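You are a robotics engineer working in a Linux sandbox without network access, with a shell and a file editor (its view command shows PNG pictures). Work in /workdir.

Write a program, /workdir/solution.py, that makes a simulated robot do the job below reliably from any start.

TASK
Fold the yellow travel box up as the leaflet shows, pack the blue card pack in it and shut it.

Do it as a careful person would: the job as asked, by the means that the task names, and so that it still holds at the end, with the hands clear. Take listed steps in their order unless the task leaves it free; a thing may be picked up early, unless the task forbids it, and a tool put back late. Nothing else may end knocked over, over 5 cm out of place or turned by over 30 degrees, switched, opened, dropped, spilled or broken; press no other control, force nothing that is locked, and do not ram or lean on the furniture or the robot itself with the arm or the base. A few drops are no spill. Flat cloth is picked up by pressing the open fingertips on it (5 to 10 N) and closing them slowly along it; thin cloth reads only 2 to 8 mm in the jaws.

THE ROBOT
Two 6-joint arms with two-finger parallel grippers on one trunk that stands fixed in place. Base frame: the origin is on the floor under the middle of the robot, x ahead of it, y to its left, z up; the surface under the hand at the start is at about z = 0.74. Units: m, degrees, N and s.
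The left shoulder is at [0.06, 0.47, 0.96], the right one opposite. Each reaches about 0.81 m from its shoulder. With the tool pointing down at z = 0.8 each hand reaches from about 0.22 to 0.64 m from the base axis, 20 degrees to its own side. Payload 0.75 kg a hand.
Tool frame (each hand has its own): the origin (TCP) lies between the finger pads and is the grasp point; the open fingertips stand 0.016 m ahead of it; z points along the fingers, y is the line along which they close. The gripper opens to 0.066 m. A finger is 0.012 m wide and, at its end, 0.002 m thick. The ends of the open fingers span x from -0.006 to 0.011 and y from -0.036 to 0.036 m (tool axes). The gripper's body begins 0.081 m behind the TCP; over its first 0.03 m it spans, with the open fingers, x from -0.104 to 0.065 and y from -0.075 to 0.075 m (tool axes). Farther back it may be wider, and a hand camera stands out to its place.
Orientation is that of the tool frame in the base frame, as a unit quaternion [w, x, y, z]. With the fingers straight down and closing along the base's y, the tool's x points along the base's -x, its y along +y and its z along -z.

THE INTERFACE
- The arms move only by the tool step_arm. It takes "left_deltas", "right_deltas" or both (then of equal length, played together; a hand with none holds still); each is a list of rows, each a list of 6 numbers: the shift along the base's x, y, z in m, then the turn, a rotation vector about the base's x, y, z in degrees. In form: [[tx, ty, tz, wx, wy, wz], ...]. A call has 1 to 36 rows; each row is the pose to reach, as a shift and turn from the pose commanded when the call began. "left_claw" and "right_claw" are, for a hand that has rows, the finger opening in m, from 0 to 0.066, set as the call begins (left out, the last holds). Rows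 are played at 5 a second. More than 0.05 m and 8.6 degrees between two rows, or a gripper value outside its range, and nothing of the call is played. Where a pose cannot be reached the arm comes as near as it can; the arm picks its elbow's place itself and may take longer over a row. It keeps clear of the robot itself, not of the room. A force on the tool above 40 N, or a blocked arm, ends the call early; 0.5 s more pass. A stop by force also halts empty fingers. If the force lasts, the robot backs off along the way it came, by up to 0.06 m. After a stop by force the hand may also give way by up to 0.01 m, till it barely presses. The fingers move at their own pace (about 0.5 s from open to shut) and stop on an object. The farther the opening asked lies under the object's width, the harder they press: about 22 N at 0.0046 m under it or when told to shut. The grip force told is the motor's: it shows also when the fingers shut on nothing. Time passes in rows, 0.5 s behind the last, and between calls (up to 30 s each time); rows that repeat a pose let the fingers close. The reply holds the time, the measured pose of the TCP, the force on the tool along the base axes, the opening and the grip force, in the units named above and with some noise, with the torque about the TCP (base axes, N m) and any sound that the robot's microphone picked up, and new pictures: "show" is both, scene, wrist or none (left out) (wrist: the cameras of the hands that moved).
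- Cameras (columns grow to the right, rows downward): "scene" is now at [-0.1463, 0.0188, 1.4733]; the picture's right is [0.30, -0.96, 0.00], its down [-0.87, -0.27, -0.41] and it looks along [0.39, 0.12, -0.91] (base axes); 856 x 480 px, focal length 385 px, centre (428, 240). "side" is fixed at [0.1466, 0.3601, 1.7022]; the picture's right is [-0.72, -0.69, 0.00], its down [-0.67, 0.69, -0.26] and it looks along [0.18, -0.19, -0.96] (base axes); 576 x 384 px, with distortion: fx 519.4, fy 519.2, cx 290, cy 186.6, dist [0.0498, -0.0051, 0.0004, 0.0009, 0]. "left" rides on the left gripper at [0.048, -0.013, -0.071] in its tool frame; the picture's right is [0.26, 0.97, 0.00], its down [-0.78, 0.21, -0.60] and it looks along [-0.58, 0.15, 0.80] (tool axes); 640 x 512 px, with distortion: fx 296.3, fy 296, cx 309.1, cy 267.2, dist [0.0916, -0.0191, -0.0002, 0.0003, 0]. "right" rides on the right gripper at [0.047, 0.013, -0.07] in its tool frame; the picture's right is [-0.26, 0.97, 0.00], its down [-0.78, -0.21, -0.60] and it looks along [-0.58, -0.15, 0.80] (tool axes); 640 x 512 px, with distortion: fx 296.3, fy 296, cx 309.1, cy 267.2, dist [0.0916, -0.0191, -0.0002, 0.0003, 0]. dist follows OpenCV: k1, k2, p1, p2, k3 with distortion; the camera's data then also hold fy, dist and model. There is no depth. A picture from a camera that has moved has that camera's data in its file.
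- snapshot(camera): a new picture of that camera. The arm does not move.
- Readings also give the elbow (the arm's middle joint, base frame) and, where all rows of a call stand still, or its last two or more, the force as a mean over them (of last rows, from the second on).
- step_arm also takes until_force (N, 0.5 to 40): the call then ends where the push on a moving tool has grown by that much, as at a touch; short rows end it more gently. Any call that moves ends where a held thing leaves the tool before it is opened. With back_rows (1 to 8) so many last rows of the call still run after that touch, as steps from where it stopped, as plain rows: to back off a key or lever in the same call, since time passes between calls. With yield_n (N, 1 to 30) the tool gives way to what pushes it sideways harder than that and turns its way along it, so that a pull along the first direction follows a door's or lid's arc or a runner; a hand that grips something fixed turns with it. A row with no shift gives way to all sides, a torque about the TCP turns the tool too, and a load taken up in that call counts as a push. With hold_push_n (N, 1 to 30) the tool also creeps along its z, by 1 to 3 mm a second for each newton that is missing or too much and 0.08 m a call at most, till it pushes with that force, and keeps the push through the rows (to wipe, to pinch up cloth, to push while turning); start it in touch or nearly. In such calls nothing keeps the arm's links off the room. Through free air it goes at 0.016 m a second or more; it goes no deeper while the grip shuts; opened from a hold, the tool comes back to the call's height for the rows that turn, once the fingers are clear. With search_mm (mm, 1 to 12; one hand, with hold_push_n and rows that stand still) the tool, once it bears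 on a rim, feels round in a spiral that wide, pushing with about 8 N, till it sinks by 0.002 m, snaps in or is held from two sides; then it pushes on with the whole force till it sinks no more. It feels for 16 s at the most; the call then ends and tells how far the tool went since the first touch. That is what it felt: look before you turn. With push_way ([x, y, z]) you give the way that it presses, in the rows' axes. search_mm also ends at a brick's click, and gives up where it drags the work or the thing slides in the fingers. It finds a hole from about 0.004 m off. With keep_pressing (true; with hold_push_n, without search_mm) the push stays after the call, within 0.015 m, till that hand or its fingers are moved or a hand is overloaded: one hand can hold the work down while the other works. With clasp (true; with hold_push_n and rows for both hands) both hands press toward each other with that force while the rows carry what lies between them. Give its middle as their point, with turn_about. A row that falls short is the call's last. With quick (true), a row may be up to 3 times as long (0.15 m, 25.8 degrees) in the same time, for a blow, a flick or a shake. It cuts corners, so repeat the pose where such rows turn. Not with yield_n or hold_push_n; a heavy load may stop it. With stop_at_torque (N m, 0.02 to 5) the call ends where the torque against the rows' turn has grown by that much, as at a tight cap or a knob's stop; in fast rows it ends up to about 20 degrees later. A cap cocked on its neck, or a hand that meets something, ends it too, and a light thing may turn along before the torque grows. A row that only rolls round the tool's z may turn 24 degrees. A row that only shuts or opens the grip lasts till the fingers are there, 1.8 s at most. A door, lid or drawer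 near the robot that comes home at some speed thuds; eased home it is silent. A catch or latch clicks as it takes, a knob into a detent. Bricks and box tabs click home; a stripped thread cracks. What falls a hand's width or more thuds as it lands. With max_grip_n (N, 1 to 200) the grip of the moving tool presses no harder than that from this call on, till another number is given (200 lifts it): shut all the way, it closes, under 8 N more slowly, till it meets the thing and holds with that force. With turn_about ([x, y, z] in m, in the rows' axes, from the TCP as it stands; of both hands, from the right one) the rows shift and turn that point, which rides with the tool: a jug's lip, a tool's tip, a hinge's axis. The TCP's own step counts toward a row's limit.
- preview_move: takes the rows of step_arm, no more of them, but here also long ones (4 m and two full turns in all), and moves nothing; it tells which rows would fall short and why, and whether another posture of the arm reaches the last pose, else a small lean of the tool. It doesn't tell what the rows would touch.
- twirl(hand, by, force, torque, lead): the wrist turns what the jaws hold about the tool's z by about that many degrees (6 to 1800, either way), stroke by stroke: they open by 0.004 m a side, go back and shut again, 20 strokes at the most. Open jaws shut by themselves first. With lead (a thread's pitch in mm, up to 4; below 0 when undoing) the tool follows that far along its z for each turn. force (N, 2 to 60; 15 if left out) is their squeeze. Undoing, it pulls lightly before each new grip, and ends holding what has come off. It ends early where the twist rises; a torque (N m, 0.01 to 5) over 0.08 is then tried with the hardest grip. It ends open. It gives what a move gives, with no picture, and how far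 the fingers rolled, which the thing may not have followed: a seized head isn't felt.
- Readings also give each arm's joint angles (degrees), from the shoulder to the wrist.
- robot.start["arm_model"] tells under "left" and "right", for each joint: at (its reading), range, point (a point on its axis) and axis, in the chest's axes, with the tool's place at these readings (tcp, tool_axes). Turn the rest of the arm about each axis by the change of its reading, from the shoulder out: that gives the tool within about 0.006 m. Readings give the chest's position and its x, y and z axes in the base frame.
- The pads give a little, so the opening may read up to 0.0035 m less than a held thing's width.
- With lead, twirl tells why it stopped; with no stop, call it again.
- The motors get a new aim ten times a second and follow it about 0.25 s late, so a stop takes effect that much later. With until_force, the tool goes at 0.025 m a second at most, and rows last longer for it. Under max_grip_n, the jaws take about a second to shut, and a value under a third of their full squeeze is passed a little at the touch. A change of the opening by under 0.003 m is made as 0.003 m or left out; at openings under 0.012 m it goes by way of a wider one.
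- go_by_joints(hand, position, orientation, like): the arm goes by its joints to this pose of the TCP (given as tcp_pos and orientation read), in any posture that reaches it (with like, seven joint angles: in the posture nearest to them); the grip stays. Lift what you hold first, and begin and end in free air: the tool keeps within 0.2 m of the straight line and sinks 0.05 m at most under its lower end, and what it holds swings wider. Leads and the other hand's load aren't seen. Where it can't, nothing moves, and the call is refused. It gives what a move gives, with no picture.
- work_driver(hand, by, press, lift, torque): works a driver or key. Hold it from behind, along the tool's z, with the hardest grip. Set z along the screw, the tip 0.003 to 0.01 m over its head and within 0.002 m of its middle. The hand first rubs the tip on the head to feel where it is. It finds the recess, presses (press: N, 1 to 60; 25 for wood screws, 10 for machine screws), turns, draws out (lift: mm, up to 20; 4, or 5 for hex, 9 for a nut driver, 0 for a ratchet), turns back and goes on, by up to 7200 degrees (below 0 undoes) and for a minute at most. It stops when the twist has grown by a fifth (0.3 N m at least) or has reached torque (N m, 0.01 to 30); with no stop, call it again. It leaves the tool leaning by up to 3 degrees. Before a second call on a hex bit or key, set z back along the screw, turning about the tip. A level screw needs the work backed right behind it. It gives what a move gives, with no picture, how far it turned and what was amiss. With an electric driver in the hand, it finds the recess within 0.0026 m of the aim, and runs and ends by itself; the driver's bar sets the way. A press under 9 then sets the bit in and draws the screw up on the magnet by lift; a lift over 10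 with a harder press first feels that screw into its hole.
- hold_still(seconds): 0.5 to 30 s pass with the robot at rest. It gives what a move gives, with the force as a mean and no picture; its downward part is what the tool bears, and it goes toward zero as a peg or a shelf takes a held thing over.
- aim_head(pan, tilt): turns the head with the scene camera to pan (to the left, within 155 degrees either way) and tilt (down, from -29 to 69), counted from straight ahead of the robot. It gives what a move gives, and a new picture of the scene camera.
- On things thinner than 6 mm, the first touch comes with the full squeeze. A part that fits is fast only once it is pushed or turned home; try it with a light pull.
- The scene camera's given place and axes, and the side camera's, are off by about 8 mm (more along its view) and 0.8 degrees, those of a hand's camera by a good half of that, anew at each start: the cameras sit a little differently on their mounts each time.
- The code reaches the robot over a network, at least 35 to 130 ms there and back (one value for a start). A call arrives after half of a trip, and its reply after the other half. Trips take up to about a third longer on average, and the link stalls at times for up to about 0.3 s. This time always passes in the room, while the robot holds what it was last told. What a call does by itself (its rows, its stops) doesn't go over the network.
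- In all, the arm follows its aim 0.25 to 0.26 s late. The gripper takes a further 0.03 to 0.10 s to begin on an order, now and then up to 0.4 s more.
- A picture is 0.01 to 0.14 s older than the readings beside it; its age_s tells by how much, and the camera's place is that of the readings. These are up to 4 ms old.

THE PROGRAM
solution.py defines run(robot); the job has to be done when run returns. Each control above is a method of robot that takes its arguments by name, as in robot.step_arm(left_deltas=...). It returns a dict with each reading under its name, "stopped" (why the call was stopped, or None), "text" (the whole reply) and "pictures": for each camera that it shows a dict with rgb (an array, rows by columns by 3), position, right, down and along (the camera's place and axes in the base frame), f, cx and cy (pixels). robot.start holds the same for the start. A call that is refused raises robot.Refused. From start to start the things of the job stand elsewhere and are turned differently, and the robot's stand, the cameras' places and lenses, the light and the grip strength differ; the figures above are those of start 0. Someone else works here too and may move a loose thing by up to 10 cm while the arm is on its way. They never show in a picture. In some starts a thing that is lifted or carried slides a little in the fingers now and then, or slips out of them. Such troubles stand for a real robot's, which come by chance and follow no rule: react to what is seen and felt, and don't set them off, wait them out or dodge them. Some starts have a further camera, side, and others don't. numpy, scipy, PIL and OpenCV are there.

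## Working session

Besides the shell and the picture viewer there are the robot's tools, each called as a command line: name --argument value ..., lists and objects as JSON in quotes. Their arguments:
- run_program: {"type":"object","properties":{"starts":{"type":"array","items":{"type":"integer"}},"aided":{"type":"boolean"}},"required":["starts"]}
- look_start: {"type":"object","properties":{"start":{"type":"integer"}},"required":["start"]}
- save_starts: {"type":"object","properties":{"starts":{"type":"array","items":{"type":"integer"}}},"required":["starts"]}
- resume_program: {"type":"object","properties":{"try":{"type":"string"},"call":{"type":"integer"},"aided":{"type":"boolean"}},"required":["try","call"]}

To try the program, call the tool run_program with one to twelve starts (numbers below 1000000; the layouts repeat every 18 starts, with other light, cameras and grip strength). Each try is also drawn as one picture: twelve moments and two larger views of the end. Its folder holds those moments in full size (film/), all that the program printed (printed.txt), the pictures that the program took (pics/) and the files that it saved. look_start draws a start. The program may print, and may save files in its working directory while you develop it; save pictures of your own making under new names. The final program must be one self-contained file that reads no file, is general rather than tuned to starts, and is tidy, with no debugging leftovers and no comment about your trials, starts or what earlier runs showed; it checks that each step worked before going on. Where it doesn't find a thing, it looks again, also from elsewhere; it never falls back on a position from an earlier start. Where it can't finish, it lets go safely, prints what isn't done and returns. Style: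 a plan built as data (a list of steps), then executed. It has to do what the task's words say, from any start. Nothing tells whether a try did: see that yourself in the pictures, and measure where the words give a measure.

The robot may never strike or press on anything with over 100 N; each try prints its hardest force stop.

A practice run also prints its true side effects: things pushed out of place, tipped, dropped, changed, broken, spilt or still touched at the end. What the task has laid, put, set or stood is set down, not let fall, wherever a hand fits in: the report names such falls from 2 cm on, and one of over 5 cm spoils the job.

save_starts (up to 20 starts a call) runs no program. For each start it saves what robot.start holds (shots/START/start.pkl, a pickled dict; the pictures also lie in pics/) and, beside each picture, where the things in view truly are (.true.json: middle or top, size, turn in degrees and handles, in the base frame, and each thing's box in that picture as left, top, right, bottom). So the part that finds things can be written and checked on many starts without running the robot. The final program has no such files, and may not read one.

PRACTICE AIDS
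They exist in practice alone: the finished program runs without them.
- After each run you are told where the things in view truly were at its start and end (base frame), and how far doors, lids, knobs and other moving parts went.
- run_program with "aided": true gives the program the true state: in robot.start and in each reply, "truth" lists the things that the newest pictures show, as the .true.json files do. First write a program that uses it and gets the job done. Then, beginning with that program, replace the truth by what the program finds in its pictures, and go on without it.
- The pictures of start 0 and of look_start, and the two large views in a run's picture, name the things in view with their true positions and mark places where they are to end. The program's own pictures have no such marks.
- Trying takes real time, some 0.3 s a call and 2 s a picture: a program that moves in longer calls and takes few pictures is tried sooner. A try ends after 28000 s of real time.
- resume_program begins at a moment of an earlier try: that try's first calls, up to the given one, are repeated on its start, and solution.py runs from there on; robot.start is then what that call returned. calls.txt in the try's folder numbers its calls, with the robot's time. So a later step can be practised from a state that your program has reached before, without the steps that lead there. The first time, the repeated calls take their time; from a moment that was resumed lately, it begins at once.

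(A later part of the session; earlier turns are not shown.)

```bash
cd /workdir && cat src/10_geometry.py src/20_box.py src/38_room.py
```

```text
"""Folds the yellow travel box as the leaflet shows, packs the blue card pack and shuts the lid."""
import re
from dataclasses import dataclass
from functools import lru_cache
from itertools import product

import cv2
import numpy as np
from scipy.ndimage import map_coordinates
from scipy.optimize import minimize
from scipy.spatial import ConvexHull, cKDTree
from scipy.spatial.transform import Rotation

MM = 0.001
DEG = np.pi / 180
HANDS = ("left", "right")
SIDE = {"left": 1, "right": -1}
TABLE_Z = 0.74
X, Y, Z = np.eye(3)


class Failed(Exception):
    """A step could not be done."""


# ---------------------------------------------------------------- geometry

def turn(vector):
    """Rotation matrix of a rotation vector (radians)."""
    x, y, z = vector
    angle = np.sqrt(x * x + y * y + z * z)
    if angle < 1e-12:
        return np.eye(3)
    k = np.array([[0, -z, y], [z, 0, -x], [-y, x, 0]]) / angle
    return np.eye(3) + np.sin(angle) * k + (1 - np.cos(angle)) * k @ k


def rotvec(matrix):
    return Rotation.from_matrix(matrix).as_rotvec()


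def unit(vector):
    vector = np.asarray(vector, float)
    return vector / np.linalg.norm(vector, axis=-1, keepdims=True)


def bearing(degrees):
    return np.array([np.cos(degrees * DEG), np.sin(degrees * DEG), 0])


class Pose:
    """A rigid transform; `a @ b` chains two of them and `a(points)` maps points."""

    def __init__(self, p=(0, 0, 0), R=np.eye(3)):
        self.p, self.R = np.array(p, float), np.array(R, float)

    def __matmul__(self, other):
        return Pose(self.R @ other.p + self.p, self.R @ other.R)

    def __call__(self, points):
        return np.asarray(points) @ self.R.T + self.p

    def inverse(self):
        return Pose(-self.R.T @ self.p, self.R.T)

    def toward(self, other, share):
        return Pose(self.p + share * (other.p - self.p), turn(share * rotvec(other.R @ self.R.T)) @ self.R)

    def gap(self, other):
        return np.linalg.norm(other.p - self.p), np.linalg.norm(rotvec(other.R @ self.R.T))


def about(point, vector):
    """The turn by a rotation vector about a point."""
    R = turn(vector)
    return Pose(point - R @ point, R)


class Kinematics:
    """One arm's six joints, from the model that the robot gives."""
    JOINTS = [0, 1, 3, 4, 5, 6]

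    def __init__(self, start, hand):
        model = start["arm_model"][hand]
        chest = Pose(start["chest position"], np.array(start["chest axes"]).T)
        self.zero = np.array(model["at"])[self.JOINTS] * DEG
        self.range = np.array(model["range"])[self.JOINTS] * DEG
        self.points = chest(np.array(model["point"])[self.JOINTS])
        self.axes = unit(np.array(model["axis"])[self.JOINTS] @ chest.R.T)
        self.tool = chest @ Pose(model["tcp"], turn(rotvec(np.array(model["tool_axes"]).T)))

    def forward(self, q):
        """The tool's pose, and each joint's axis and a point on it."""
        link, axes, points = Pose(), [], []
        for axis, point, angle in zip(self.axes, self.points, q - self.zero):
            axes.append(link.R @ axis)
            points.append(link(point))
            link = link @ about(point, axis * angle)
        return link @ self.tool, np.array(axes), np.array(points)

    def pose(self, q):
        return self.forward(q)[0]

    def solve(self, goal, q):
        """The joint angles nearest to q that give the pose, and how far they miss it."""
        q = np.array(q, float)
        for _ in range(40):
            pose, axes, points = self.forward(q)
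            miss = np.r_[goal.p - pose.p, 0.2 * rotvec(goal.R @ pose.R.T)]
            if np.abs(miss).max() < 1e-5:
                break
            J = np.vstack([np.cross(axes, pose.p - points).T, 0.2 * axes.T])
            step = np.linalg.solve(J.T @ J + 1e-5 * np.eye(6), J.T @ miss)
            q = np.clip(q + step * min(1, 0.3 / np.abs(step).max()), *self.range.T)
        return q, np.linalg.norm(miss)

    def posture(self, goal):
        """The joint angles for a pose with the elbow up and the wrist bent down, and how far they miss it."""
        q = np.array([0, 20, 80, 0, 80, 0]) * DEG
        ahead, wanted = (point - self.points[0] for point in (self.pose(q).p, goal(-WRIST * Z)))
        q[0] = np.arctan2(np.cross(ahead, wanted) @ self.axes[0], ahead[:2] @ wanted[:2])
        tool, axes, _ = self.forward(q)
        upright = Pose(goal(-WRIST * Z) + WRIST * tool.R[:, 2], tool.R)
        q = self.solve(upright, q)[0]
        tool, axes, _ = self.forward(q)
        forearm, along = axes[3] * np.sign(axes[3] @ wanted), goal.R[:, 2]
        pitch_axis = np.cross(forearm, along) * np.sign(np.cross(forearm, tool.R[:, 2]) @ axes[4])
        q[3] += np.arctan2(np.cross(axes[4], pitch_axis) @ axes[3], axes[4] @ pitch_axis)
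        q[4] = np.arccos(np.clip(forearm @ along, -1, 1))
        tool, axes, _ = self.forward(q)
        q[5] += np.arctan2(np.cross(tool.R[:, 0], goal.R[:, 0]) @ axes[5], tool.R[:, 0] @ goal.R[:, 0])
        return self.solve(goal, q)

    def ease(self, q):
        """How far the joints are from their limits, from a straight wrist and from a stretched elbow."""
        return min((self.range[:, 1] - q).min(), (q - self.range[:, 0]).min(), q[4] - 10 * DEG, q[2] - 20 * DEG)

    def gravity(self, q):
        """Roughly the torque of the arm's weight on each joint (N m)."""
        pose, axes, points = self.forward(q)
        masses = [(1, 0.8, (points[1] + points[2]) / 2), (2, 0.35, 0.7 * points[2] + 0.3 * points[4]),
                  (3, 0.4, 0.25 * points[2] + 0.75 * points[4]), (4, 0.1, points[4]),
                  (5, 0.65, pose([-0.015, 0, -0.1]))]
        torque = np.zeros(6)
        for link, mass, place in masses:
            arms = np.cross(place - points[:link + 1], -9.81 * mass * Z)
            torque[:link + 1] += (axes[:link + 1] * arms).sum(1)
        return torque


# The gripper, in its tool frame.
TIP_Z = 16 * MM
TIP_X = 3.7 * MM
WRIST = 206 * MM
WIDE_OPEN = 0.066


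def finger_corner(back, side, face, sign, width):
    """A corner of a finger's section `back` from its tip: side -1/+1 along x, face 0 inner, 1 outer."""
    x = -1.5 * MM - 0.34 * back if side < 0 else 8.9 * MM + 0.19 * back
    return np.array([x, sign * (width / 2 + (0.46 if face else 0.09) * back), TIP_Z - back])


def block(xs, ys, zs):
    return np.array([[x, y, z] for x in xs for y in ys for z in zs]) * MM


def gripper_parts(width):
    """Corners of the convex parts of a hand."""
    parts = []
    for sign in (1, -1):
        inner = sign * (width / 2 / MM + np.array([5, 26]))
        parts.append(np.array([finger_corner(back, side, face, sign, width)
                               for back in (0, 48 * MM) for side in (-1, 1) for face in (0, 1)]))
        parts.append(np.vstack([parts[-1][4:], block((-22, 33), inner, (-42, -52)), block((-20, 20), inner, (-70,))]))
    return parts + [block((-28, 25), (-75, 75), (-100, -70)), block((-35, 35), (-38, 38), (-200, -100)),
                    block((-104, -28), (-24, 24), (-132, -86)), block((25, 66), (-26, 26), (-90, -64))]


# ---------------------------------------------------------------- the box
# Its frame: origin in the middle of the floor, u toward the lid, v to the left, w up. Outlines are in mm.

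CARD = 1.6 * MM


@dataclass
class Panel:
    parent: str
    pivot: np.ndarray
    axis: np.ndarray
    outline: np.ndarray


def make_panels():
    def mirrored(half):
        return half + [(u, -v) for u, v in half[::-1]]

    def panel(parent, pivot, axis, outline):
        return Panel(parent, np.array([*pivot, 0]) * MM, axis, np.array(outline, float) * MM)

    ear = [(57.5, 88.4), (57.5, 135.5), (61, 139), (86.5, 139), (100, 114), (101.5, 88.4)]
    panels = {
        "floor": panel(None, (0, 0), Z, mirrored([(-56, 90.6), (56, 90.6)])),
        "front": panel("floor", (-56, 0), Y, mirrored(
            [(-92, 1.5), (-93.5, 5.5), (-97.5, 9.5), (-103, 11), (-103, 88.4), (-56, 88.4)])),
        "back": panel("floor", (56, 0), -Y, mirrored([(56, 88.4), (103, 88.4), (103, 82.8)])),
        "lid": panel("back", (103, 0), -Y, mirrored([(103, 82.8), (212.7, 82.8), (212.7, 77)])),
        "tuck": panel("lid", (212.7, 0), -Y, mirrored([(212.7, 77), (235, 77), (245, 74), (252, 67), (254.7, 57)])),
    }
    for hand, sign in SIDE.items():
        for name, parent, hinge, outline in [
            ("front ear", "front", 88.4, [(-u, v) for u, v in ear]),
            ("back ear", "back", 88.4, ear),
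            ("outer", "floor", 90.6, [(-55.3, 90.6), (-55.3, 137.8), (55.3, 137.8), (55.3, 90.6)]),
            ("top", hand + " outer", 137.8, [(-54.5, 137.8), (-54.5, 142.6), (54.5, 142.6), (54.5, 137.8)]),
            ("inner", hand + " top", 142.6, [(-54.3, 142.6), (-51.5, 188), (51.5, 188), (54.3, 142.6)]),
            ("wing", "lid", 82.8, [(104.5, 82.8), (107, 92), (115.5, 102), (130, 112.5), (155, 120.5),
                                   (196.5, 120.5), (209.5, 82.8)]),
        ]:
            panels[f"{hand} {name}"] = panel(parent, (0, sign * hinge), sign * X, [(u, sign * v) for u, v in outline])
    return panels


PANELS = make_panels()
NAMES = list(PANELS)
CREASES = NAMES[1:]
SLOTS = [np.array([(a * 18, b * 83), (a * 42, b * 83), (a * 42, b * 87), (a * 18, b * 87)]) * MM
         for a in (1, -1) for b in (1, -1)]


def carried_by(name):
    """The creases that move a panel."""
    return [] if name == "floor" else [name] + carried_by(PANELS[name].parent)


def moved_by(crease):
    """The panels that a crease moves."""
    return [name for name in CREASES if crease in carried_by(name)]


def fold(frame, angles):
    """Each panel's pose, for the box's frame and its creases' angles."""
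    poses = {"floor": frame}
    for name in CREASES:
        panel = PANELS[name]
        poses[name] = poses[panel.parent] @ about(panel.pivot, panel.axis * angles.get(name, 0))
    return poses


class Blank:
    """The flat blank as a map of panels, and points along the panels' rims."""
    CELL = 0.25 * MM
    CORNER = np.array([-110, -200]) * MM

    def __init__(self):
        self.map = np.full((1600, 1500), -1, np.int32)
        loops = [(k, PANELS[name].outline) for k, name in enumerate(NAMES)] + [(-1, slot) for slot in SLOTS]
        for label, loop in loops:
            cv2.fillPoly(self.map, [np.int32(np.round((loop - self.CORNER) / self.CELL))], label)
        rims = []
        for label, loop in loops:
            for a, b in zip(loop, np.roll(loop, -1, 0)):
                count = int(np.linalg.norm(b - a) / (3 * MM))
                normal = unit([b[1] - a[1], a[0] - b[0]])
                for share in (np.arange(count) + 0.5) / max(count, 1):
                    point = a + share * (b - a)
                    out = normal if self.label(point - 0.6 * MM * normal) == max(label, 0) else -normal
                    beyond = self.label(point + 0.6 * MM * out)
                    if beyond < max(label, 0):
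                        rims.append((max(label, 0), beyond, *point, 0, *out, 0))
        rims = np.array(rims)
        self.panel, self.hinged = rims[:, 0].astype(int), rims[:, 1] >= 0
        self.point, self.normal = rims[:, 2:5], rims[:, 5:]

    def label(self, points):
        cells = np.nan_to_num((np.asarray(points)[..., :2] - self.CORNER) / self.CELL + 0.5)
        cells = np.clip(cells, 0, [1499, 1599]).astype(int)
        return self.map[cells[..., 1], cells[..., 0]]

    def cast(self, poses, origin, rays):
        """The first panel that each ray meets (-1 for none), and how far off."""
        label, reach = np.full(rays.shape[:-1], -1), np.full(rays.shape[:-1], np.inf)
        for k, name in enumerate(NAMES):
            start, way = poses[name].inverse()(origin), rays @ poses[name].R
            length = -start[2] / np.where(np.abs(way[..., 2]) < 1e-9, 1e-9, way[..., 2])
            hit = (length > 0) & (length < reach) & (self.label(start + length[..., None] * way) == k)
            label[hit], reach[hit] = k, length[hit]
        return label, reach


BLANK = Blank()


# ---------------------------------------------------------------- keeping clear
# Bodies are clouds of points on their surfaces.

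SPACING = 9 * MM
AMPLE = 25 * MM


def surface(corners, spacing=SPACING):
    """Points all over a convex body."""
    points = []
    for a, b, c in corners[ConvexHull(corners).simplices]:
        count = int(np.linalg.norm([b - a, c - a, c - b], axis=1).max() / (0.7 * spacing)) + 1
        i, j = np.triu_indices(count + 1)
        points.append(a + (np.outer(j - i, b - a) + np.outer(i, c - a)) / count)
    points = np.vstack(points)
    return np.vstack([corners, points[np.unique(np.round(points / spacing), axis=0, return_index=True)[1]]])


@lru_cache
def gripper_cloud(width, tips=True):
    cloud = np.vstack([surface(part) for part in gripper_parts(width)])
    return cloud if tips else cloud[cloud[:, 2] < -25 * MM]


def arm_cloud(kinematics, q, width, tips=True):
    """The hand and the forearm."""
    tool, axes, points = kinematics.forward(q)
    along = unit(points[4] - points[3])
    ring = np.array([turn(k * 30 * DEG * along) @ axes[4] for k in range(12)]) * 36 * MM
    forearm = points[4] + np.arange(-0.25, 0.04, 0.014)[:, None, None] * along + ring
    return np.vstack([tool(gripper_cloud(round(width, 2), tips)), forearm.reshape(-1, 3)])


PANEL_CLOUDS = {name: surface(np.vstack([np.c_[panel.outline, np.full(len(panel.outline), height)]
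                                         for height in (-CARD / 2, CARD / 2)]), 5 * MM) for name, panel in PANELS.items()}
CLOSED_FINGERS = np.vstack([surface(part, 3 * MM) for part in gripper_parts(0)[0:4:2]])
ROBOT_PLATE = surface(block((130, 182), (-450, 450), (802, 840)))


def box_cloud(frame, angles, but=()):
    """Those parts of the box that stand off the table."""
    cloud = np.vstack([pose(PANEL_CLOUDS[name]) for name, pose in fold(frame, angles).items() if name not in but])
    return cloud[cloud[:, 2] > frame.p[2] + 8 * MM]


class Room:
    """Things to keep clear of, the table included. The other arm gets a wider berth."""

    def __init__(self, *clouds, arm=()):
        self.trees = [(cKDTree(np.vstack(each)), berth) for each, berth in ((clouds, 0), (arm, 7 * MM)) if len(each)]

    def clearance(self, cloud):
        return min(AMPLE, cloud[:, 2].min() - TABLE_Z + 5 * MM,
                   *(tree.query(cloud, distance_upper_bound=AMPLE + berth)[0].min() - berth for tree, berth in self.trees))
```

```bash
cd /workdir && cat src/40_motion.py src/45_bench.py
```

```text
# ---------------------------------------------------------------- moving

POINT_DOWN = np.diag([-1.0, 1, -1])


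class Arm:
    """Keeps one arm's commanded joints, and leads them by their friction and sag."""
    FRICTION = np.array([0.3, 0.18, 0.25, 0.17, 0.15, 0.3]) * DEG
    FRICTION_PER_NM = np.array([0, 0.08, 0.06, 0, 0, 0]) * DEG
    SAG_PER_NM = np.array([0, 0.176, 0.155, 0.75, 0.5, 0]) * DEG
    GIVE_PER_NM = np.array([0.72, 0.22, 0.26, 1.1, 1.1, 0]) * DEG

    def __init__(self, start, hand):
        self.hand, self.kinematics = hand, Kinematics(start, hand)
        self.read(start)
        self.anchor()

    def read(self, reply):
        w, *xyz = reply[self.hand + "_orientation"]
        pose = Pose(reply[self.hand + "_tcp_pos"], Rotation.from_quat([*xyz, w]).as_matrix())
        rough = np.array(reply[self.hand + "_joint angles"])[Kinematics.JOINTS] * DEG
        self.joints = self.kinematics.solve(pose, rough)[0]
        self.width = reply[self.hand + "_grip_width"]
        self.force = np.array(reply[self.hand + "_contact_force"])

    def anchor(self):
        """Takes the measured pose as the commanded one."""
        self.aim, self.command = self.joints, self.kinematics.pose(self.joints)
        self.lead, self.strain, self.push = np.zeros(6), np.zeros(6), np.zeros(3)

    def halted(self):
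        """The robot has stopped the arm and holds it where it is."""
        self.command = self.kinematics.pose(self.joints - self.SAG_PER_NM * self.kinematics.gravity(self.joints))

    def commands(self, path):
        """The poses to command so that the joints pass through the given angles, pushing with the given forces."""
        poses = []
        for q, push in path:
            tool, axes, points = self.kinematics.forward(q)
            torque, weight = np.cross(axes, tool(TIP_Z * Z) - points) @ push, self.kinematics.gravity(q)
            strain = self.GIVE_PER_NM * torque
            self.lead = np.clip(self.lead + (q + strain - self.aim - self.strain) / (0.15 * DEG), -1, 1)
            self.aim, self.strain, self.push = q, strain, push
            friction = self.FRICTION + self.FRICTION_PER_NM * np.abs(weight - torque)
            poses.append(self.kinematics.pose(q + strain - self.SAG_PER_NM * weight + friction * self.lead))
        return poses


def row_marks(spans):
    """For legs that take so many seconds: each row's leg, and how far along it the row lies."""
    times = np.r_[0, np.cumsum(np.maximum(spans, 1e-3))]
    marks = np.interp(np.linspace(0, times[-1], int(np.ceil(5 * times[-1])) + 1)[1:], times, range(len(times)))
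    legs = np.minimum(marks.astype(int), len(spans) - 1)
    return list(zip(legs, marks - legs))


class Rig:
    """The robot, moved in true places of the base frame."""

    def __init__(self, robot):
        self.robot, self.carrying, self.clicks = robot, False, 0
        self.arms = {hand: Arm(robot.start, hand) for hand in HANDS}
        self.belief = Belief({hand: arm.kinematics for hand, arm in self.arms.items()})

    def take(self, reply):
        for arm in self.arms.values():
            arm.read(reply)
        self.reply = reply
        self.clicks += str(reply.get("heard")).count("click")

    def tool(self, hand):
        """Where the hand is."""
        return self.belief.tool(hand, self.arms[hand].joints)

    def aim(self, hand):
        """Where the hand was last sent."""
        return self.belief.tool(hand, self.arms[hand].aim)

    def view(self, camera, reply=None):
        reply = reply or self.robot.snapshot(camera=camera)
        return View(camera, reply["pictures"][camera], {hand: arm.joints for hand, arm in self.arms.items()},
                    {hand: arm.width for hand, arm in self.arms.items()})

    def jump(self, hand, pose):
        """Goes by the joints to a pose as read, after which the commanded pose is known exactly."""
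        arm = self.arms[hand]
        *xyz, w = Rotation.from_matrix(pose.R).as_quat()
        self.take(self.robot.go_by_joints(hand=hand, position=pose.p.tolist(), orientation=[float(v) for v in (w, *xyz)]))
        arm.anchor()
        arm.command = pose

    def joints(self, hand):
        """The true angles that the joints were last sent to."""
        return self.arms[hand].aim + self.belief.x[Belief.OFFSETS[hand]]

    def move(self, paths, speed=0.1, spin=30, **options):
        """Takes each hand, in step, through its list of poses, each with the force to push there if any."""
        count = max(len(path) for path in paths.values())
        legs, pushes = {}, {}
        for hand, path in paths.items():
            stops = [(self.aim(hand), self.arms[hand].push), *path, *[path[-1]] * (count - len(path))]
            legs[hand] = [stop[0] if isinstance(stop, tuple) else stop for stop in stops]
            pushes[hand] = np.array([stop[1] if isinstance(stop, tuple) else np.zeros(3) for stop in stops], float)
        spans = [[max(*(legs[hand][k].gap(legs[hand][k + 1]) / np.array([speed, spin * DEG])),
                      np.linalg.norm(pushes[hand][k + 1] - pushes[hand][k]) / 12) for k in range(count)]
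                 for hand in paths]
        rows = {hand: [] for hand in paths}
        for hand, leg in legs.items():
            q = self.joints(hand)
            for k, share in row_marks(np.max(spans, 0)):
                q, miss = self.arms[hand].kinematics.solve(leg[k].toward(leg[k + 1], share), q)
                if miss > 4 * MM:
                    raise Failed(f"the {hand} hand cannot reach {leg[k + 1].p.round(3)}")
                rows[hand].append((q, pushes[hand][k] + share * (pushes[hand][k + 1] - pushes[hand][k])))
        self.follow(rows, **options)

    def swing(self, hand, route, **options):
        """Takes a free hand through closely spaced joint angles."""
        poses = [self.arms[hand].kinematics.pose(q) for q in route]
        spans = [max(*(a.gap(b) / np.array([0.18, 36 * DEG])), np.abs(step).max() / (45 * DEG))
                 for a, b, step in zip(poses, poses[1:], np.diff(route, axis=0))]
        rows = [(route[k] + share * (route[k + 1] - route[k]), np.zeros(3)) for k, share in row_marks(spans)]
        self.follow({hand: rows}, **options)

    def follow(self, rows, grip=None, pause=0, **options):
        commands = {}
        for hand, path in rows.items():
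            path = [(q - self.belief.x[Belief.OFFSETS[hand]], push) for q, push in path + path[-1:] * pause]
            commands[hand] = [self.arms[hand].command] + self.arms[hand].commands(path)
        steps = np.array([[a.gap(b) for a, b in zip(poses, poses[1:])] for poses in commands.values()])
        parts = (steps / [0.048, 8.3 * DEG]).max(axis=(0, 2)).astype(int) + 1
        commands = {hand: [a.toward(b, (k + 1) / count) for a, b, count in zip(poses, poses[1:], parts) for k in range(count)]
                    for hand, poses in commands.items()}
        options |= {hand + "_claw": float(width) for hand, width in (grip or {}).items()}
        done, total = 0, parts.sum()
        while done < total:
            call = {name: value for name, value in options.items() if name != "show" or done + 36 >= total}
            for hand, poses in commands.items():
                arm, part = self.arms[hand], poses[done:done + 36]
                call[hand + "_deltas"] = [[*(pose.p - arm.command.p).tolist(),
                                           *(rotvec(pose.R @ arm.command.R.T) / DEG).tolist()] for pose in part]
                arm.command = part[-1]
            self.take(self.robot.step_arm(**call))
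            trouble = self.reply["stopped"] or next((key for key in self.reply if "out of reach" in key), None)
            if trouble and "left the tool" in trouble and not self.carrying:
                for hand in commands:
                    self.arms[hand].halted()
                done += max(0, int(re.search(r"\d+", trouble).group()) - 2)
            elif trouble:
                for hand in commands:
                    self.arms[hand].anchor()
                raise Failed(f"a move was cut short: {trouble}")
            else:
                done += 36


def hand_at(point, R, finger=0, width=0):
    """The tool's pose that puts a fingertip (finger +1 or -1; 0: between both) at a point."""
    return Pose(np.asarray(point) - R @ [TIP_X, finger * width / 2, TIP_Z], R)


def pointing(along, closing):
    """The tool's axes for fingers that point one way and close along another."""
    along = unit(along)
    across = unit(np.cross(closing, along))
    return np.array([across, np.cross(along, across), along]).T


def attitude(heading, lean=0, toward=0):
    """Fingers down, turned by `heading`; then the wrist leans by `lean` toward the bearing `toward` (degrees)."""
    return turn(lean * DEG * np.array([-np.sin(toward * DEG), np.cos(toward * DEG), 0])) @ turn(heading * DEG * Z) @ POINT_DOWN


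def raised(pose, height):
    return Pose(pose.p + height * Z, pose.R)


def drawn_back(pose, length):
    return Pose(pose.p - length * pose.R[:, 2], pose.R)


def other(hand):
    return HANDS[1 - HANDS.index(hand)]


# ---------------------------------------------------------------- working at the table

def parking(hand):
    return Pose([0.3, 0.36 * SIDE[hand], 0.96], attitude(-30 * SIDE[hand]))


def pressing_attitudes(hand):
    """Ways to stand a hand on its fingertips, each with a cost."""
    side = SIDE[hand]
    leans = [(0, 0)] + list(product((15, 23, 32, 45), (55, 90, 115, 135, 160)))
    return [(lean * 0.08 * MM + abs(heading + 45) * 0.01 * MM, attitude(heading * side, lean, toward * side))
            for (lean, toward), heading in product(leans, range(-180, 180, 45))]


class Bench(Rig):
    """The robot with what it knows of the things on the table."""

    def __init__(self, robot):
        super().__init__(robot)
        self.pack, self.leaflet, self.holder, self.held = None, np.zeros((0, 3)), None, None

    def body(self, hand):
        return arm_cloud(self.arms[hand].kinematics, self.joints(hand), self.arms[hand].width)

    def crowds(self, hand, cloud, margin=AMPLE):
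        return cKDTree(self.body(hand)).query(cloud, distance_upper_bound=margin)[0].min() < margin

    def surroundings(self):
        heights = np.arange(0, 0.25, SPACING)[:, None, None]
        leaflet = (self.leaflet + heights * [0.15, 0, 1]).reshape(-1, 3)
        return np.vstack([ROBOT_PLATE, leaflet] + ([self.pack(surface(PACK))] if self.pack else []))

    def box(self, changes=None, but=()):
        """The box's cloud, with some creases at other angles (degrees) than now."""
        angles = self.belief.angles() | {name: angle * DEG for name, angle in (changes or {}).items()}
        return box_cloud(self.belief.frame(), angles, but)

    def track(self, hand, poses):
        """The joint angles along a list of poses, and the least ease on the way."""
        kinematics = self.arms[hand].kinematics
        q, miss = kinematics.posture(poses[0])
        route = [q]
        for pose in poses[1:]:
            q, more = kinematics.solve(pose, q)
            route, miss = route + [q], max(miss, more)
        return route, min(map(kinematics.ease, route)) if miss < 0.5 * MM else -1

    def choose(self, hand, ways, width, room, least=6 * MM, tips=False):
        """Of ways (cost, poses, result), the result of the one that is best in reach and in the clear."""
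        best, choice = -np.inf, None
        for cost, poses, result in sorted(ways, key=lambda way: way[0]):
            if AMPLE - cost <= best:
                break
            clear = min(room.clearance(pose(gripper_cloud(round(width, 2), tips))) for pose in poses)
            if clear < least or clear - cost <= best:
                continue
            route, ease = self.track(hand, poses)
            if ease < 0:
                continue
            clear = min(room.clearance(arm_cloud(self.arms[hand].kinematics, q, width, tips)) for q in route)
            score = clear - cost - 0.6 * MM * max(0, 15 - ease / DEG)
            if clear >= least and score > best:
                best, choice, self.chosen = score, result, (clear, cost, ease / DEG)
        if choice is None:
            raise Failed(f"the {hand} hand has no room to work")
        return choice

    def travel(self, hand, pose, width=None, **options):
        """Takes a free hand to a pose by a clear way."""
        arm = self.arms[hand]
        widest = arm.width if width is None else max(width, arm.width)
        room = Room(self.surroundings(), self.box(), self.body(other(hand)))
        start, (goal, miss) = self.joints(hand), arm.kinematics.posture(pose)
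        if miss > 2 * MM:
            raise Failed(f"the {hand} hand cannot reach {pose.p.round(3)}")

        if self.crowds(other(hand), arm_cloud(arm.kinematics, goal, widest), 5 * MM):
            raise Failed(f"the {other(hand)} hand is in the way")

        def clearance(q):
            return room.clearance(arm_cloud(arm.kinematics, q, widest))

        def exits(q):
            here = arm.kinematics.pose(q)
            ways = [[], [drawn_back(here, 0.05)], [raised(here, 0.06)], [raised(here, 0.13)]]
            ways += [[first, Pose(first.p + [-0.02, 0.1 * SIDE[hand], 0.03], first.R)] for first in ways[1] + ways[2]]
            ways += [way + [parking(hand)] for way in ways[:4]]
            tracks = [[q] + [arm.kinematics.posture(stop)[0] for stop in way] for way in ways]
            return [track for track in tracks if np.abs(np.diff(track[:2], axis=0)).sum() < 3 or len(track) == 2]

        def length(stops):
            return (np.abs(np.diff(stops, axis=0)) * [3, 3, 3, 1, 1, 1]).max(1).sum() + 0.05 * len(stops)

        @lru_cache
        def leg(a, b):
            steps = np.linspace(a, b, 2 + int(length([a, b]) / (6 * DEG)))
            return steps, min(map(clearance, steps))

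        enough = min(18 * MM, clearance(start) - 2 * MM, clearance(goal) - 2 * MM)
        best = (-np.inf, None)
        for stops in sorted((a + b[::-1] for a, b in product(exits(start), exits(goal))), key=length):
            legs = [leg(tuple(a), tuple(b)) for a, b in zip(stops, stops[1:])]
            clear = min(clear for _, clear in legs)
            if clear > best[0]:
                best = (clear, np.vstack([steps for steps, _ in legs]))
            if clear >= enough:
                break
        if best[0] < min(enough, 7 * MM):
            raise Failed(f"the {hand} hand has no clear way")
        self.swing(hand, best[1], grip=None if width is None else {hand: width}, **options)

    def sweep(self, hand, poses, width):
        """The clouds of an arm that goes through these poses."""
        return [arm_cloud(self.arms[hand].kinematics, q, width) for q in self.track(hand, poses)[0]]

    def on_box(self, pose, force=(0, 0, 0)):
        """A stop given in the box's frame."""
        frame = self.belief.frame()
        return frame @ pose, frame.R @ force

    def picture(self, camera):
        fresh = camera in self.reply.get("pictures", {})
        return self.view(camera, self.reply if fresh else None)

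    def look(self, camera, slid=2 * MM):
        """Fits the box to a picture, allowing for ever larger slides. Returns the share of its edges found."""
        view, belief = self.picture(camera), self.belief
        before, best = (belief.x, belief.P), (-1,)
        for spread in (slid, slid + 4 * MM, slid + 12 * MM):
            belief.x, belief.P = before[0].copy(), before[1].copy()
            belief.doubt(spread, spread / 0.12)
            agree = belief.fit(view, belief.box_edges)
            if agree.sum() > 1.15 * best[0] + 5 or best[0] < 0:
                best = (agree.sum(), agree.sum() / max(len(agree), 1), belief.x, belief.P)
            if best[1] > 0.8:
                break
        belief.x, belief.P = best[2:]
        self.seen = best[:2]
        return best[1]

    def let_go(self):
        """Lifts the hand that holds the box down."""
        hand, self.holder = self.holder, None
        if hand:
            here = self.aim(hand)
            self.move({hand: [raised(here, 2 * MM), drawn_back(raised(here, 12 * MM), 15 * MM)]}, speed=0.06)

    def park(self, hand):
        if self.holder == hand:
            self.let_go()
        if self.aim(hand).gap(parking(hand))[0] > 0.03:
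            self.travel(hand, parking(hand))

    def hold(self, hand, spots, push, arm, *clouds, force=18):
        """Presses the box down on one of some spots (mm), in line with a push (point, way) and clear of some clouds."""
        def lever(spot):
            return 0 if push is None else abs(np.cross(spot.p - np.array([*push[0], 0]) * MM, bearing(push[1]))[2])

        frame, ways = self.belief.frame(), []
        for (u, v), (cost, R) in product(spots, pressing_attitudes(hand)):
            cost += 0.06 * np.hypot(u, v) * MM * (push is None)
            spot = hand_at(np.array([u, v, 1]) * MM, R)
            stays = self.holder == hand and np.allclose(spot.p, self.held.p) and np.allclose(R, self.held.R)
            ways.append((cost + 0.1 * lever(spot) - 5 * MM * stays, [frame @ spot], (spot, stays)))
        spot, stays = self.choose(hand, ways, 0, Room(self.surroundings(), self.box(), *clouds, arm=arm))
        if stays:
            return
        self.let_go()
        if self.crowds(other(hand), np.vstack(self.sweep(hand, [frame @ spot, frame @ drawn_back(spot, 30 * MM)], 0))):
            self.park(other(hand))
        self.travel(hand, frame @ drawn_back(spot, 30 * MM), 0, show="wrist")
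        self.look(hand)
        self.move({hand: [self.on_box(drawn_back(spot, 5 * MM)), self.on_box(spot, -force * Z)]}, speed=0.04)
        self.holder, self.held = hand, spot
```

```bash
cd /workdir && cat src/30_vision.py src/35_things.py
```

```text
# ---------------------------------------------------------------- seeing

class View:
    """One picture with its lens, and the readings of the arms when it was taken."""

    def __init__(self, camera, picture, joints, widths):
        self.camera, self.joints, self.widths = camera, joints, widths
        self.rgb = picture["rgb"]
        self.focal = np.array([picture["f"], picture.get("fy", picture["f"])])
        self.centre = np.array([picture["cx"], picture["cy"]])
        self.dist = np.array(picture.get("dist", np.zeros(5)), float)
        axes = np.array([picture["right"], picture["down"], picture["along"]]).T
        self.stated = Pose(picture["position"], turn(rotvec(axes)))
        smooth = cv2.GaussianBlur(self.rgb.astype(np.float32), (0, 0), 0.7)
        red, green, blue = np.moveaxis(smooth, -1, 0)
        self.bright = smooth.max(-1)
        self.light = np.log(red + green + 20)
        self.yellow = (green - blue) / (green + blue + 10)
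        self.blue = (blue - red) / (blue + red + 10)

    def project(self, pose, points):
        local = pose.inverse()(points)
        flat = local[..., :2] / np.maximum(local[..., 2:], 1e-3)
        square = np.minimum((flat ** 2).sum(-1, keepdims=True), 3)
        return flat * (1 + self.dist[0] * square + self.dist[1] * square ** 2) * self.focal + self.centre

    def rays(self, pose, pixels):
        bent = (np.asarray(pixels) - self.centre) / self.focal
        flat = bent
        for _ in range(5):
            square = np.minimum((flat ** 2).sum(-1, keepdims=True), 3)
            flat = bent / (1 + self.dist[0] * square + self.dist[1] * square ** 2)
        return unit(np.concatenate([flat, np.ones_like(flat[..., :1])], -1) @ pose.R.T)

    def inside(self, pixels, margin=3):
        return ((pixels > margin) & (pixels < np.array(self.rgb.shape[1::-1]) - 1 - margin)).all(-1)

    def across(self, pose, points, tangents):
        """Where lines show: pixels, the picture's normals, and the pixels that they move per metre."""
        pixels = self.project(pose, points)
        slopes = np.stack([self.project(pose, points + 1e-5 * axis) - pixels for axis in (X, Y, Z)], -1) / 1e-5
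        along = np.einsum("nij,nj->ni", slopes, tangents)
        normals = unit(along[:, ::-1] * [1, -1] + 1e-9)
        return pixels, normals, np.einsum("ni,nij->nj", normals, slopes)


def sample(image, pixels):
    return map_coordinates(image, [pixels[..., 1], pixels[..., 0]], order=1, mode="nearest")


def find_steps(profiles, reach, usable=True):
    """The strongest fall in each profile (half-pixel samples, centred): its offset in pixels and its size."""
    falls = (profiles[:, :-6] - profiles[:, 6:]) * usable
    offsets = (np.arange(falls.shape[1]) - (falls.shape[1] - 1) / 2) / 2
    best = (falls * (np.abs(offsets) <= reach[:, None]) / (1 + (offsets / reach[:, None]) ** 2 / 2)).argmax(1)
    rows = np.arange(len(best))
    window = profiles[rows[:, None], best[:, None] + np.arange(7)]
    share = np.clip((window - window[:, -1:]) / (window[:, :1] - window[:, -1:] + 1e-9), 0, 1)
    return offsets[best] + (share.sum(1) - 3.5) / 2, falls[rows, best]


def blocked(hulls, origin, rays):
    """Which rays meet one of the convex bodies, each given by its planes."""
    hit = np.zeros(rays.shape[:-1], bool)
    for planes in hulls:
        room, speed = -(planes[:, :3] @ origin + planes[:, 3]), rays @ planes[:, :3].T
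        length = room / np.where(np.abs(speed) < 1e-9, 1e-9, speed)
        enter = np.where(speed < 0, length, 0).max(-1)
        hit |= (enter < np.where(speed >= 0, length, np.inf).min(-1)) & (enter > 0)
    return hit


def hull(corners, margin):
    return ConvexHull(corners).equations - [0, 0, 0, margin]


class Belief:
    """What is known of the box and of the robot's own errors, kept as an extended Kalman filter."""
    OFFSETS = {"left": slice(0, 6), "right": slice(6, 12)}
    MOUNT = {"left": slice(12, 18), "right": slice(18, 24), "scene": slice(24, 30)}
    BOX = slice(30, 36)
    ANGLES = slice(36, 36 + len(CREASES))
    SLOP = slice(ANGLES.stop, ANGLES.stop + 6)

    def __init__(self, kinematics):
        self.kinematics = kinematics
        self.x = np.zeros(self.SLOP.stop)
        self.x[self.BOX][2] = TABLE_Z + CARD / 2
        spread = np.zeros_like(self.x)
        for hand in HANDS:
            spread[self.OFFSETS[hand]] = np.array([1, 1, 1, 2.5, 2.5, 2.5]) * DEG
            spread[self.MOUNT[hand]] = [5 * MM] * 3 + [0.4 * DEG] * 3
        spread[self.MOUNT["scene"]] = [8 * MM, 8 * MM, 12 * MM] + [0.8 * DEG] * 3
        spread[self.BOX] = [0, 0, 1 * MM, 0, 0, 0]
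        self.P = np.diag(spread ** 2 + 1e-12)

    def frame(self):
        x = self.x[self.BOX]
        return Pose(x[:3], turn([x[3], x[4], 0]) @ turn(x[5] * Z))

    def angles(self):
        return dict(zip(CREASES, self.x[self.ANGLES]))

    def poses(self):
        return fold(self.frame(), self.angles())

    def angle(self, name):
        """A crease's angle and its uncertainty, in degrees."""
        k = self.ANGLES.start + CREASES.index(name)
        return self.x[k] / DEG, np.sqrt(self.P[k, k]) / DEG

    def forget(self, k, value, spread):
        self.x[k] = value
        self.P[k, :] = self.P[:, k] = 0
        self.P[k, k] = spread ** 2 + 1e-12

    def expect(self, name, degrees, spread):
        self.forget(self.ANGLES.start + CREASES.index(name), degrees * DEG, spread * DEG)

    def place(self, x, y, yaw, spread, turned):
        for k, value, doubt in ((0, x, spread), (1, y, spread), (5, yaw, turned)):
            self.forget(self.BOX.start + k, value, doubt)

    def doubt(self, spread, turned):
        """The box may have slid and turned by so much."""
        for k, doubt in ((0, spread), (1, spread), (5, turned)):
            self.P[self.BOX.start + k, self.BOX.start + k] += doubt ** 2

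    def tool(self, hand, joints):
        return self.kinematics[hand].pose(joints + self.x[self.OFFSETS[hand]])

    def camera(self, view):
        """The camera's true pose, and the screw (spin, shift at the origin) by which each state moves it."""
        screws, pose = np.zeros((len(self.x), 6)), view.stated
        if view.camera in HANDS:
            arm, joints = self.kinematics[view.camera], view.joints[view.camera]
            tool, axes, points = arm.forward(joints + self.x[self.OFFSETS[view.camera]])
            pose = tool @ arm.pose(joints).inverse() @ pose
            screws[self.OFFSETS[view.camera]] = np.hstack([axes, np.cross(points, axes)])
        for part in (self.MOUNT[view.camera], self.SLOP):
            pose = pose @ Pose(self.x[part][:3], turn(self.x[part][3:]))
            screws[part] = np.block([[np.zeros((3, 3)), pose.R.T], [pose.R.T, np.cross(pose.p, pose.R.T)]])
        return pose, screws

    def robot_hulls(self, view):
        hulls = []
        for hand in HANDS:
            joints = view.joints[hand] + self.x[self.OFFSETS[hand]]
            tool, _, points = self.kinematics[hand].forward(joints)
            parts = gripper_parts(view.widths[hand])
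            if hand == view.camera:
                hulls += [hull(tool(part), 1 * MM) for part in parts[:4]]
                continue
            hulls += [hull(tool(part), 5 * MM) for part in parts]
            cube = block((-40, 40), (-40, 40), (-40, 40))
            hulls += [hull(np.vstack([cube + points[a], cube + points[b]]), 0) for a, b in ((1, 2), (2, 4))]
        if view.camera == "scene":
            hulls.append(hull(block((-300, 175), (-620, 620), (815, 835)), 3 * MM))
        return hulls

    def search(self, view, pixels, normals, J, P, scale):
        """Pixels along each normal, as far out as the edge may lie."""
        spread = np.sqrt(np.maximum(((J @ P) * J).sum(1), 0))
        reach = np.clip(scale * spread + 2, 2, 40)
        span = np.ceil(reach.max()) + 2
        return pixels[:, None] + normals[:, None] * np.arange(-span, span + 0.1, 0.5)[:, None], reach

    def box_edges(self, view, P, scale):
        """How far the box's edges show from where they are expected, and how that hangs on the state."""
        camera, screws = self.camera(view)
        poses = self.poses()
        R = np.array([poses[name].R for name in NAMES])[BLANK.panel]
        origins = np.array([poses[name].p for name in NAMES])[BLANK.panel]
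        points = np.einsum("nij,nj->ni", R, BLANK.point) + origins
        outward, up = np.einsum("nij,nj->ni", R, BLANK.normal), R[:, :, 2]
        sight = unit(camera.p - points)
        facing, edge_on = (sight * up).sum(1), (sight * outward).sum(1)
        points = points + up * (-np.sign(facing * edge_on) * CARD / 2 * ~BLANK.hinged)[:, None]
        pixels, normals, pull = view.across(camera, points, np.cross(up, outward))
        flip = np.sign((pull * outward).sum(1))[:, None]
        normals, pull = normals * flip, pull * flip
        keep = np.flatnonzero(view.inside(pixels, 6) & (camera.inverse()(points)[:, 2] > 0.03))
        rays = view.rays(camera, pixels[keep, None] + normals[keep, None] * np.array([-4, -2.5, 2.5, 4])[:, None])
        label, reach = BLANK.cast(poses, camera.p, rays)
        own = BLANK.panel[keep, None]
        far = np.linalg.norm(points[keep] - camera.p, axis=1)
        clear = (label[:, :2] == own).all(1) & (label[:, 2] == label[:, 3]) & (label[:, 2] != own[:, 0])
        clear &= ~blocked(self.robot_hulls(view), camera.p, rays[:, [0, 3]]).any(1)
        bare = label[:, 2] < 0
        behind = np.array([poses[name].R[:, 2] for name in NAMES])[label[:, 2]]
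        creased = BLANK.hinged[keep] & (np.abs((behind * up[keep]).sum(1)) < 0.85)
        clear &= bare | creased | (~BLANK.hinged[keep] & (reach[:, 2] > far + 6 * MM))
        keep, bare = keep[clear], bare[clear]
        if not len(keep):
            return np.zeros((0, len(self.x))), np.zeros(0), np.zeros(0), np.zeros(0, bool), pixels[keep]
        points, pixels, normals, pull = points[keep], pixels[keep], normals[keep], pull[keep]

        J = -np.hstack([np.cross(points, pull), pull]) @ screws.T
        J[:, self.BOX] = np.hstack([pull, np.cross(points - poses["floor"].p, pull)])
        for k, name in enumerate(CREASES):
            moved = np.isin(BLANK.panel[keep], [j for j, other in enumerate(NAMES) if name in carried_by(other)])
            axis, pivot = poses[name].R @ PANELS[name].axis, poses[name](PANELS[name].pivot)
            J[:, self.ANGLES.start + k] = moved * (np.cross(axis, points - pivot) * pull).sum(1)

        line, reach = self.search(view, pixels, normals, J, P, scale)
        yellow, light, bright = (sample(image, line) for image in (view.yellow, view.light, view.bright))
        seen = view.inside(line, 1)
        card = seen[:, :-6] & seen[:, 6:] & (yellow[:, :-6] > 0.3)
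        miss, fall = find_steps(yellow, reach, card & (bright[:, 6:] > 25))
        found = fall > 0.13
        if not bare.all():
            both = card & (yellow[:, 6:] > 0.3)
            darker, down = find_steps(light, reach, both)
            lighter, rise = find_steps(-light, reach, both)
            miss = np.where(bare, miss, np.where(down > rise, darker, lighter))
            found = np.where(bare, found, np.maximum(down, rise) > 0.07)
        noise = np.where(bare, 1.0, 2.0)
        return J, miss, noise, found, pixels + normals * miss[:, None]

    def finger_edges(self, view, P, scale):
        """The same for the outline of the camera's own open fingers."""
        camera, screws = self.camera(view)
        tool = self.tool(view.camera, view.joints[view.camera])
        width, lines = view.widths[view.camera], []
        for sign in (1, -1):
            ends = [[finger_corner(back, side, face, sign, width) for back in (1 * MM, 36 * MM)]
                    for side, face in ((-1, 0), (1, 1))]
            ends.append([finger_corner(0, side, 0, sign, width) for side in (-1, 1)])
            middle = finger_corner(20 * MM, 1, 0, sign, width)
            for (a, b), count in zip(ends, (18, 18, 8)):
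                lines += [(a + share * (b - a), b - a, middle) for share in np.linspace(0.1, 0.9, count)]
        points, tangents, middles = np.moveaxis(np.array(lines), 1, 0)
        points = tool(points)
        pixels, normals, pull = view.across(camera, points, unit(tangents) @ tool.R.T)
        flip = np.sign(((pixels - view.project(camera, tool(middles))) * normals).sum(1))[:, None]
        normals, pull = normals * flip, pull * flip
        J = np.zeros((len(points), len(self.x)))
        mount = self.MOUNT[view.camera]
        J[:, mount] = -np.hstack([np.cross(points, pull), pull]) @ screws[mount].T
        line, reach = self.search(view, pixels, normals, J, P, scale)
        bright = sample(view.bright, line)
        miss, rise = find_steps(-bright, reach, bright[:, :-6] < 90)
        return J, miss, np.full(len(miss), 0.7), rise > 22, pixels + normals * miss[:, None]

    def fit(self, view, edges):
        """Takes in one picture. Tells for each edge point in view whether it shows where it is now expected."""
        slop = [0.6 * MM] * 3 + [0.15 * DEG] * 3 if view.camera in HANDS else [0.1 * MM] * 3 + [0.01 * DEG] * 3
        for k, spread in zip(range(self.SLOP.start, self.SLOP.stop), slop):
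            self.forget(k, 0, spread)
        start, prior = self.x.copy(), self.P
        P = prior
        for narrow in (1, 0.6, 0.35, 0.2, 0.1, 0.03, 0, 0):
            J, miss, noise, found, pixels = edges(view, narrow ** 2 * prior + P * (narrow < 1), 2.5)
            target = miss + J @ (self.x - start)
            width = noise + narrow * np.sqrt(np.maximum(((J @ prior) * J).sum(1), 0))
            left = miss
            for _ in range(6):
                weight = found / (1 + (left / width) ** 2) ** 2 / (8 * noise ** 2)
                P = np.linalg.solve(np.eye(len(start)) + prior @ J.T @ (J * weight[:, None]), prior)
                step = P @ J.T @ (weight * target)
                left = target - J @ step
                width = np.maximum(noise, 0.8 * width)
            self.x = start + step
        self.P = (P + P.T) / 2
        agree = found & (np.abs(left) < 1.5 * noise)
        view.matched = pixels[agree]
        return agree


def table_map(view, pose, height, cell):
    """The picture's pixel for each cell of a level grid, and the grid."""
    xs, ys = np.meshgrid(np.arange(-0.1, 1.0, cell), np.arange(-0.7, 0.8, cell), indexing="ij")
    grid = np.stack([xs, ys, np.full_like(xs, height)], -1)
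    pixels = view.project(pose, grid)
    return pixels, grid, view.inside(pixels) & (pose.inverse()(grid)[..., 2] > 0.05)


def find_blank(belief, view):
    """The flat blank's place and heading, and how well its shape fits there (up to 1)."""
    cell = 4 * MM
    pixels, grid, seen = table_map(view, belief.camera(view)[0], TABLE_Z, cell)
    bright = sample(view.bright, pixels)
    lit = seen & (bright > 0.45 * np.percentile(bright[seen], 90))
    evidence = (lit * np.clip((sample(view.yellow, pixels) - 0.33) / 0.08, -1, 1)).astype(np.float32)
    near = np.stack(np.meshgrid(*[np.arange(-72, 73) * cell] * 2, indexing="ij"), -1)
    best = (-np.inf,)
    for yaw in np.arange(-180, 180, 3) * DEG:
        shape = (BLANK.label(near @ turn(yaw * Z)[:2, :2]) >= 0).astype(np.float32)
        rim = cv2.dilate(shape, np.ones((9, 9))) - shape
        score = cv2.filter2D(evidence, -1, shape - rim, borderType=cv2.BORDER_CONSTANT) / (shape + rim).sum()
        at = np.unravel_index(score.argmax(), score.shape)
        best = max(best, (score[at], *grid[at][:2], yaw))
    return best


PACK = block((-37, 37), (-27, 27), (0, 24))


def blue_patches(view):
    """The pixels of the largest blue patches, by ever stricter measures of blue."""
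    for least in (0.03, 0.16, 0.3):
        blue = cv2.morphologyEx(np.uint8((view.blue > least) & (view.bright > 25)), cv2.MORPH_OPEN, np.ones((3, 3)))
        _, labels, stats, _ = cv2.connectedComponentsWithStats(blue)
        for k in 1 + np.argsort(-stats[1:, cv2.CC_STAT_AREA])[:8]:
            if np.percentile(view.blue[labels == k], 90) > 0.2:
                yield np.argwhere(labels == k)[:, ::-1]


def find_pack(belief, view):
    """The pose of the pack's underside on the table, and how well its shape fits there (up to 1)."""
    camera = belief.camera(view)[0]
    best = (0, None)
    for patch in blue_patches(view):
        middle = patch.mean(0)
        ray = view.rays(camera, middle)
        place = camera.p + ray * (TABLE_Z + 0.02 - camera.p[2]) / min(ray[2], -0.1)
        size = 0.07 * view.focal[0] / np.linalg.norm(place - camera.p)
        if not 0.15 < len(patch) / size ** 2 < 2 or not 0.1 < place[0] < 0.8 or abs(place[1]) > 0.6:
            continue
        zoom = 60 / size
        pixels = middle + np.stack(np.meshgrid(*[np.arange(-80, 80) / zoom] * 2), -1)
        tone = sample(view.blue, pixels)
        evidence = np.clip((tone - np.median(tone) - 0.2) / 0.1, -1, 1)
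        _, labels = cv2.connectedComponents(np.uint8(evidence > 0))
        cells = np.argwhere(labels == 1 + np.bincount(labels.ravel(), minlength=2)[1:].argmax())
        if len(cells) < 500:
            continue
        cv2.fillConvexPoly(evidence, cv2.convexHull(np.int32(cells[:, ::-1])), 1)
        evidence *= view.inside(pixels) & ~blocked(belief.robot_hulls(view), camera.p, view.rays(camera, pixels))
        outside = np.maximum(evidence, 0).sum()

        def misfit(x):
            corners = view.project(camera, Pose([*x[:2], TABLE_Z], turn(x[2] * 20 * Z))(PACK))
            outline = cv2.convexHull(np.int32(16 * (corners - pixels[0, 0]) * zoom))
            shape = cv2.fillConvexPoly(np.zeros((160, 160), np.uint8), outline, 255, cv2.LINE_AA, 4)
            return -(shape * evidence).sum() / 255 / max(outside, 0.7 * shape.sum() / 255)

        for yaw in np.arange(-60, 91, 30) * DEG:
            first = np.array([*place[:2], yaw / 20])
            fit = minimize(misfit, first, method="Nelder-Mead", options={
                "initial_simplex": first + np.vstack([np.zeros(3), 6 * MM * np.eye(3)]), "xatol": 1e-4})
            if -fit.fun > best[0]:
                best = (-fit.fun, Pose([*fit.x[:2], TABLE_Z], turn(np.arctan(np.tan(fit.x[2] * 20)) * Z)))
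    return best


def find_leaflet(belief, view):
    """Points along the foot of the white leaflet that stands beyond the blank."""
    pixels, grid, seen = table_map(view, belief.camera(view)[0], TABLE_Z, 4 * MM)
    blue, bright, yellow = (sample(image, pixels) for image in (view.blue, view.bright, view.yellow))
    table = seen & (yellow < 0.3) & (np.linalg.norm(grid - belief.frame()([0.1, 0, 0]), axis=-1) < 0.2)
    tone, light = np.median(blue[table]), np.median(bright[table])
    white = seen & (np.abs(blue - tone - 0.25) < 0.14) & (bright > 0.85 * light)
    white &= grid[..., 0] > belief.frame().p[0] + 0.15
    count, labels = cv2.connectedComponents(cv2.morphologyEx(np.uint8(white), cv2.MORPH_OPEN, np.ones((2, 2))))
    white &= (np.bincount(labels.ravel()) > 150)[labels] & (labels > 0)
    columns = np.flatnonzero(white.any(0))
    return grid[white.argmax(0)[columns], columns]
```

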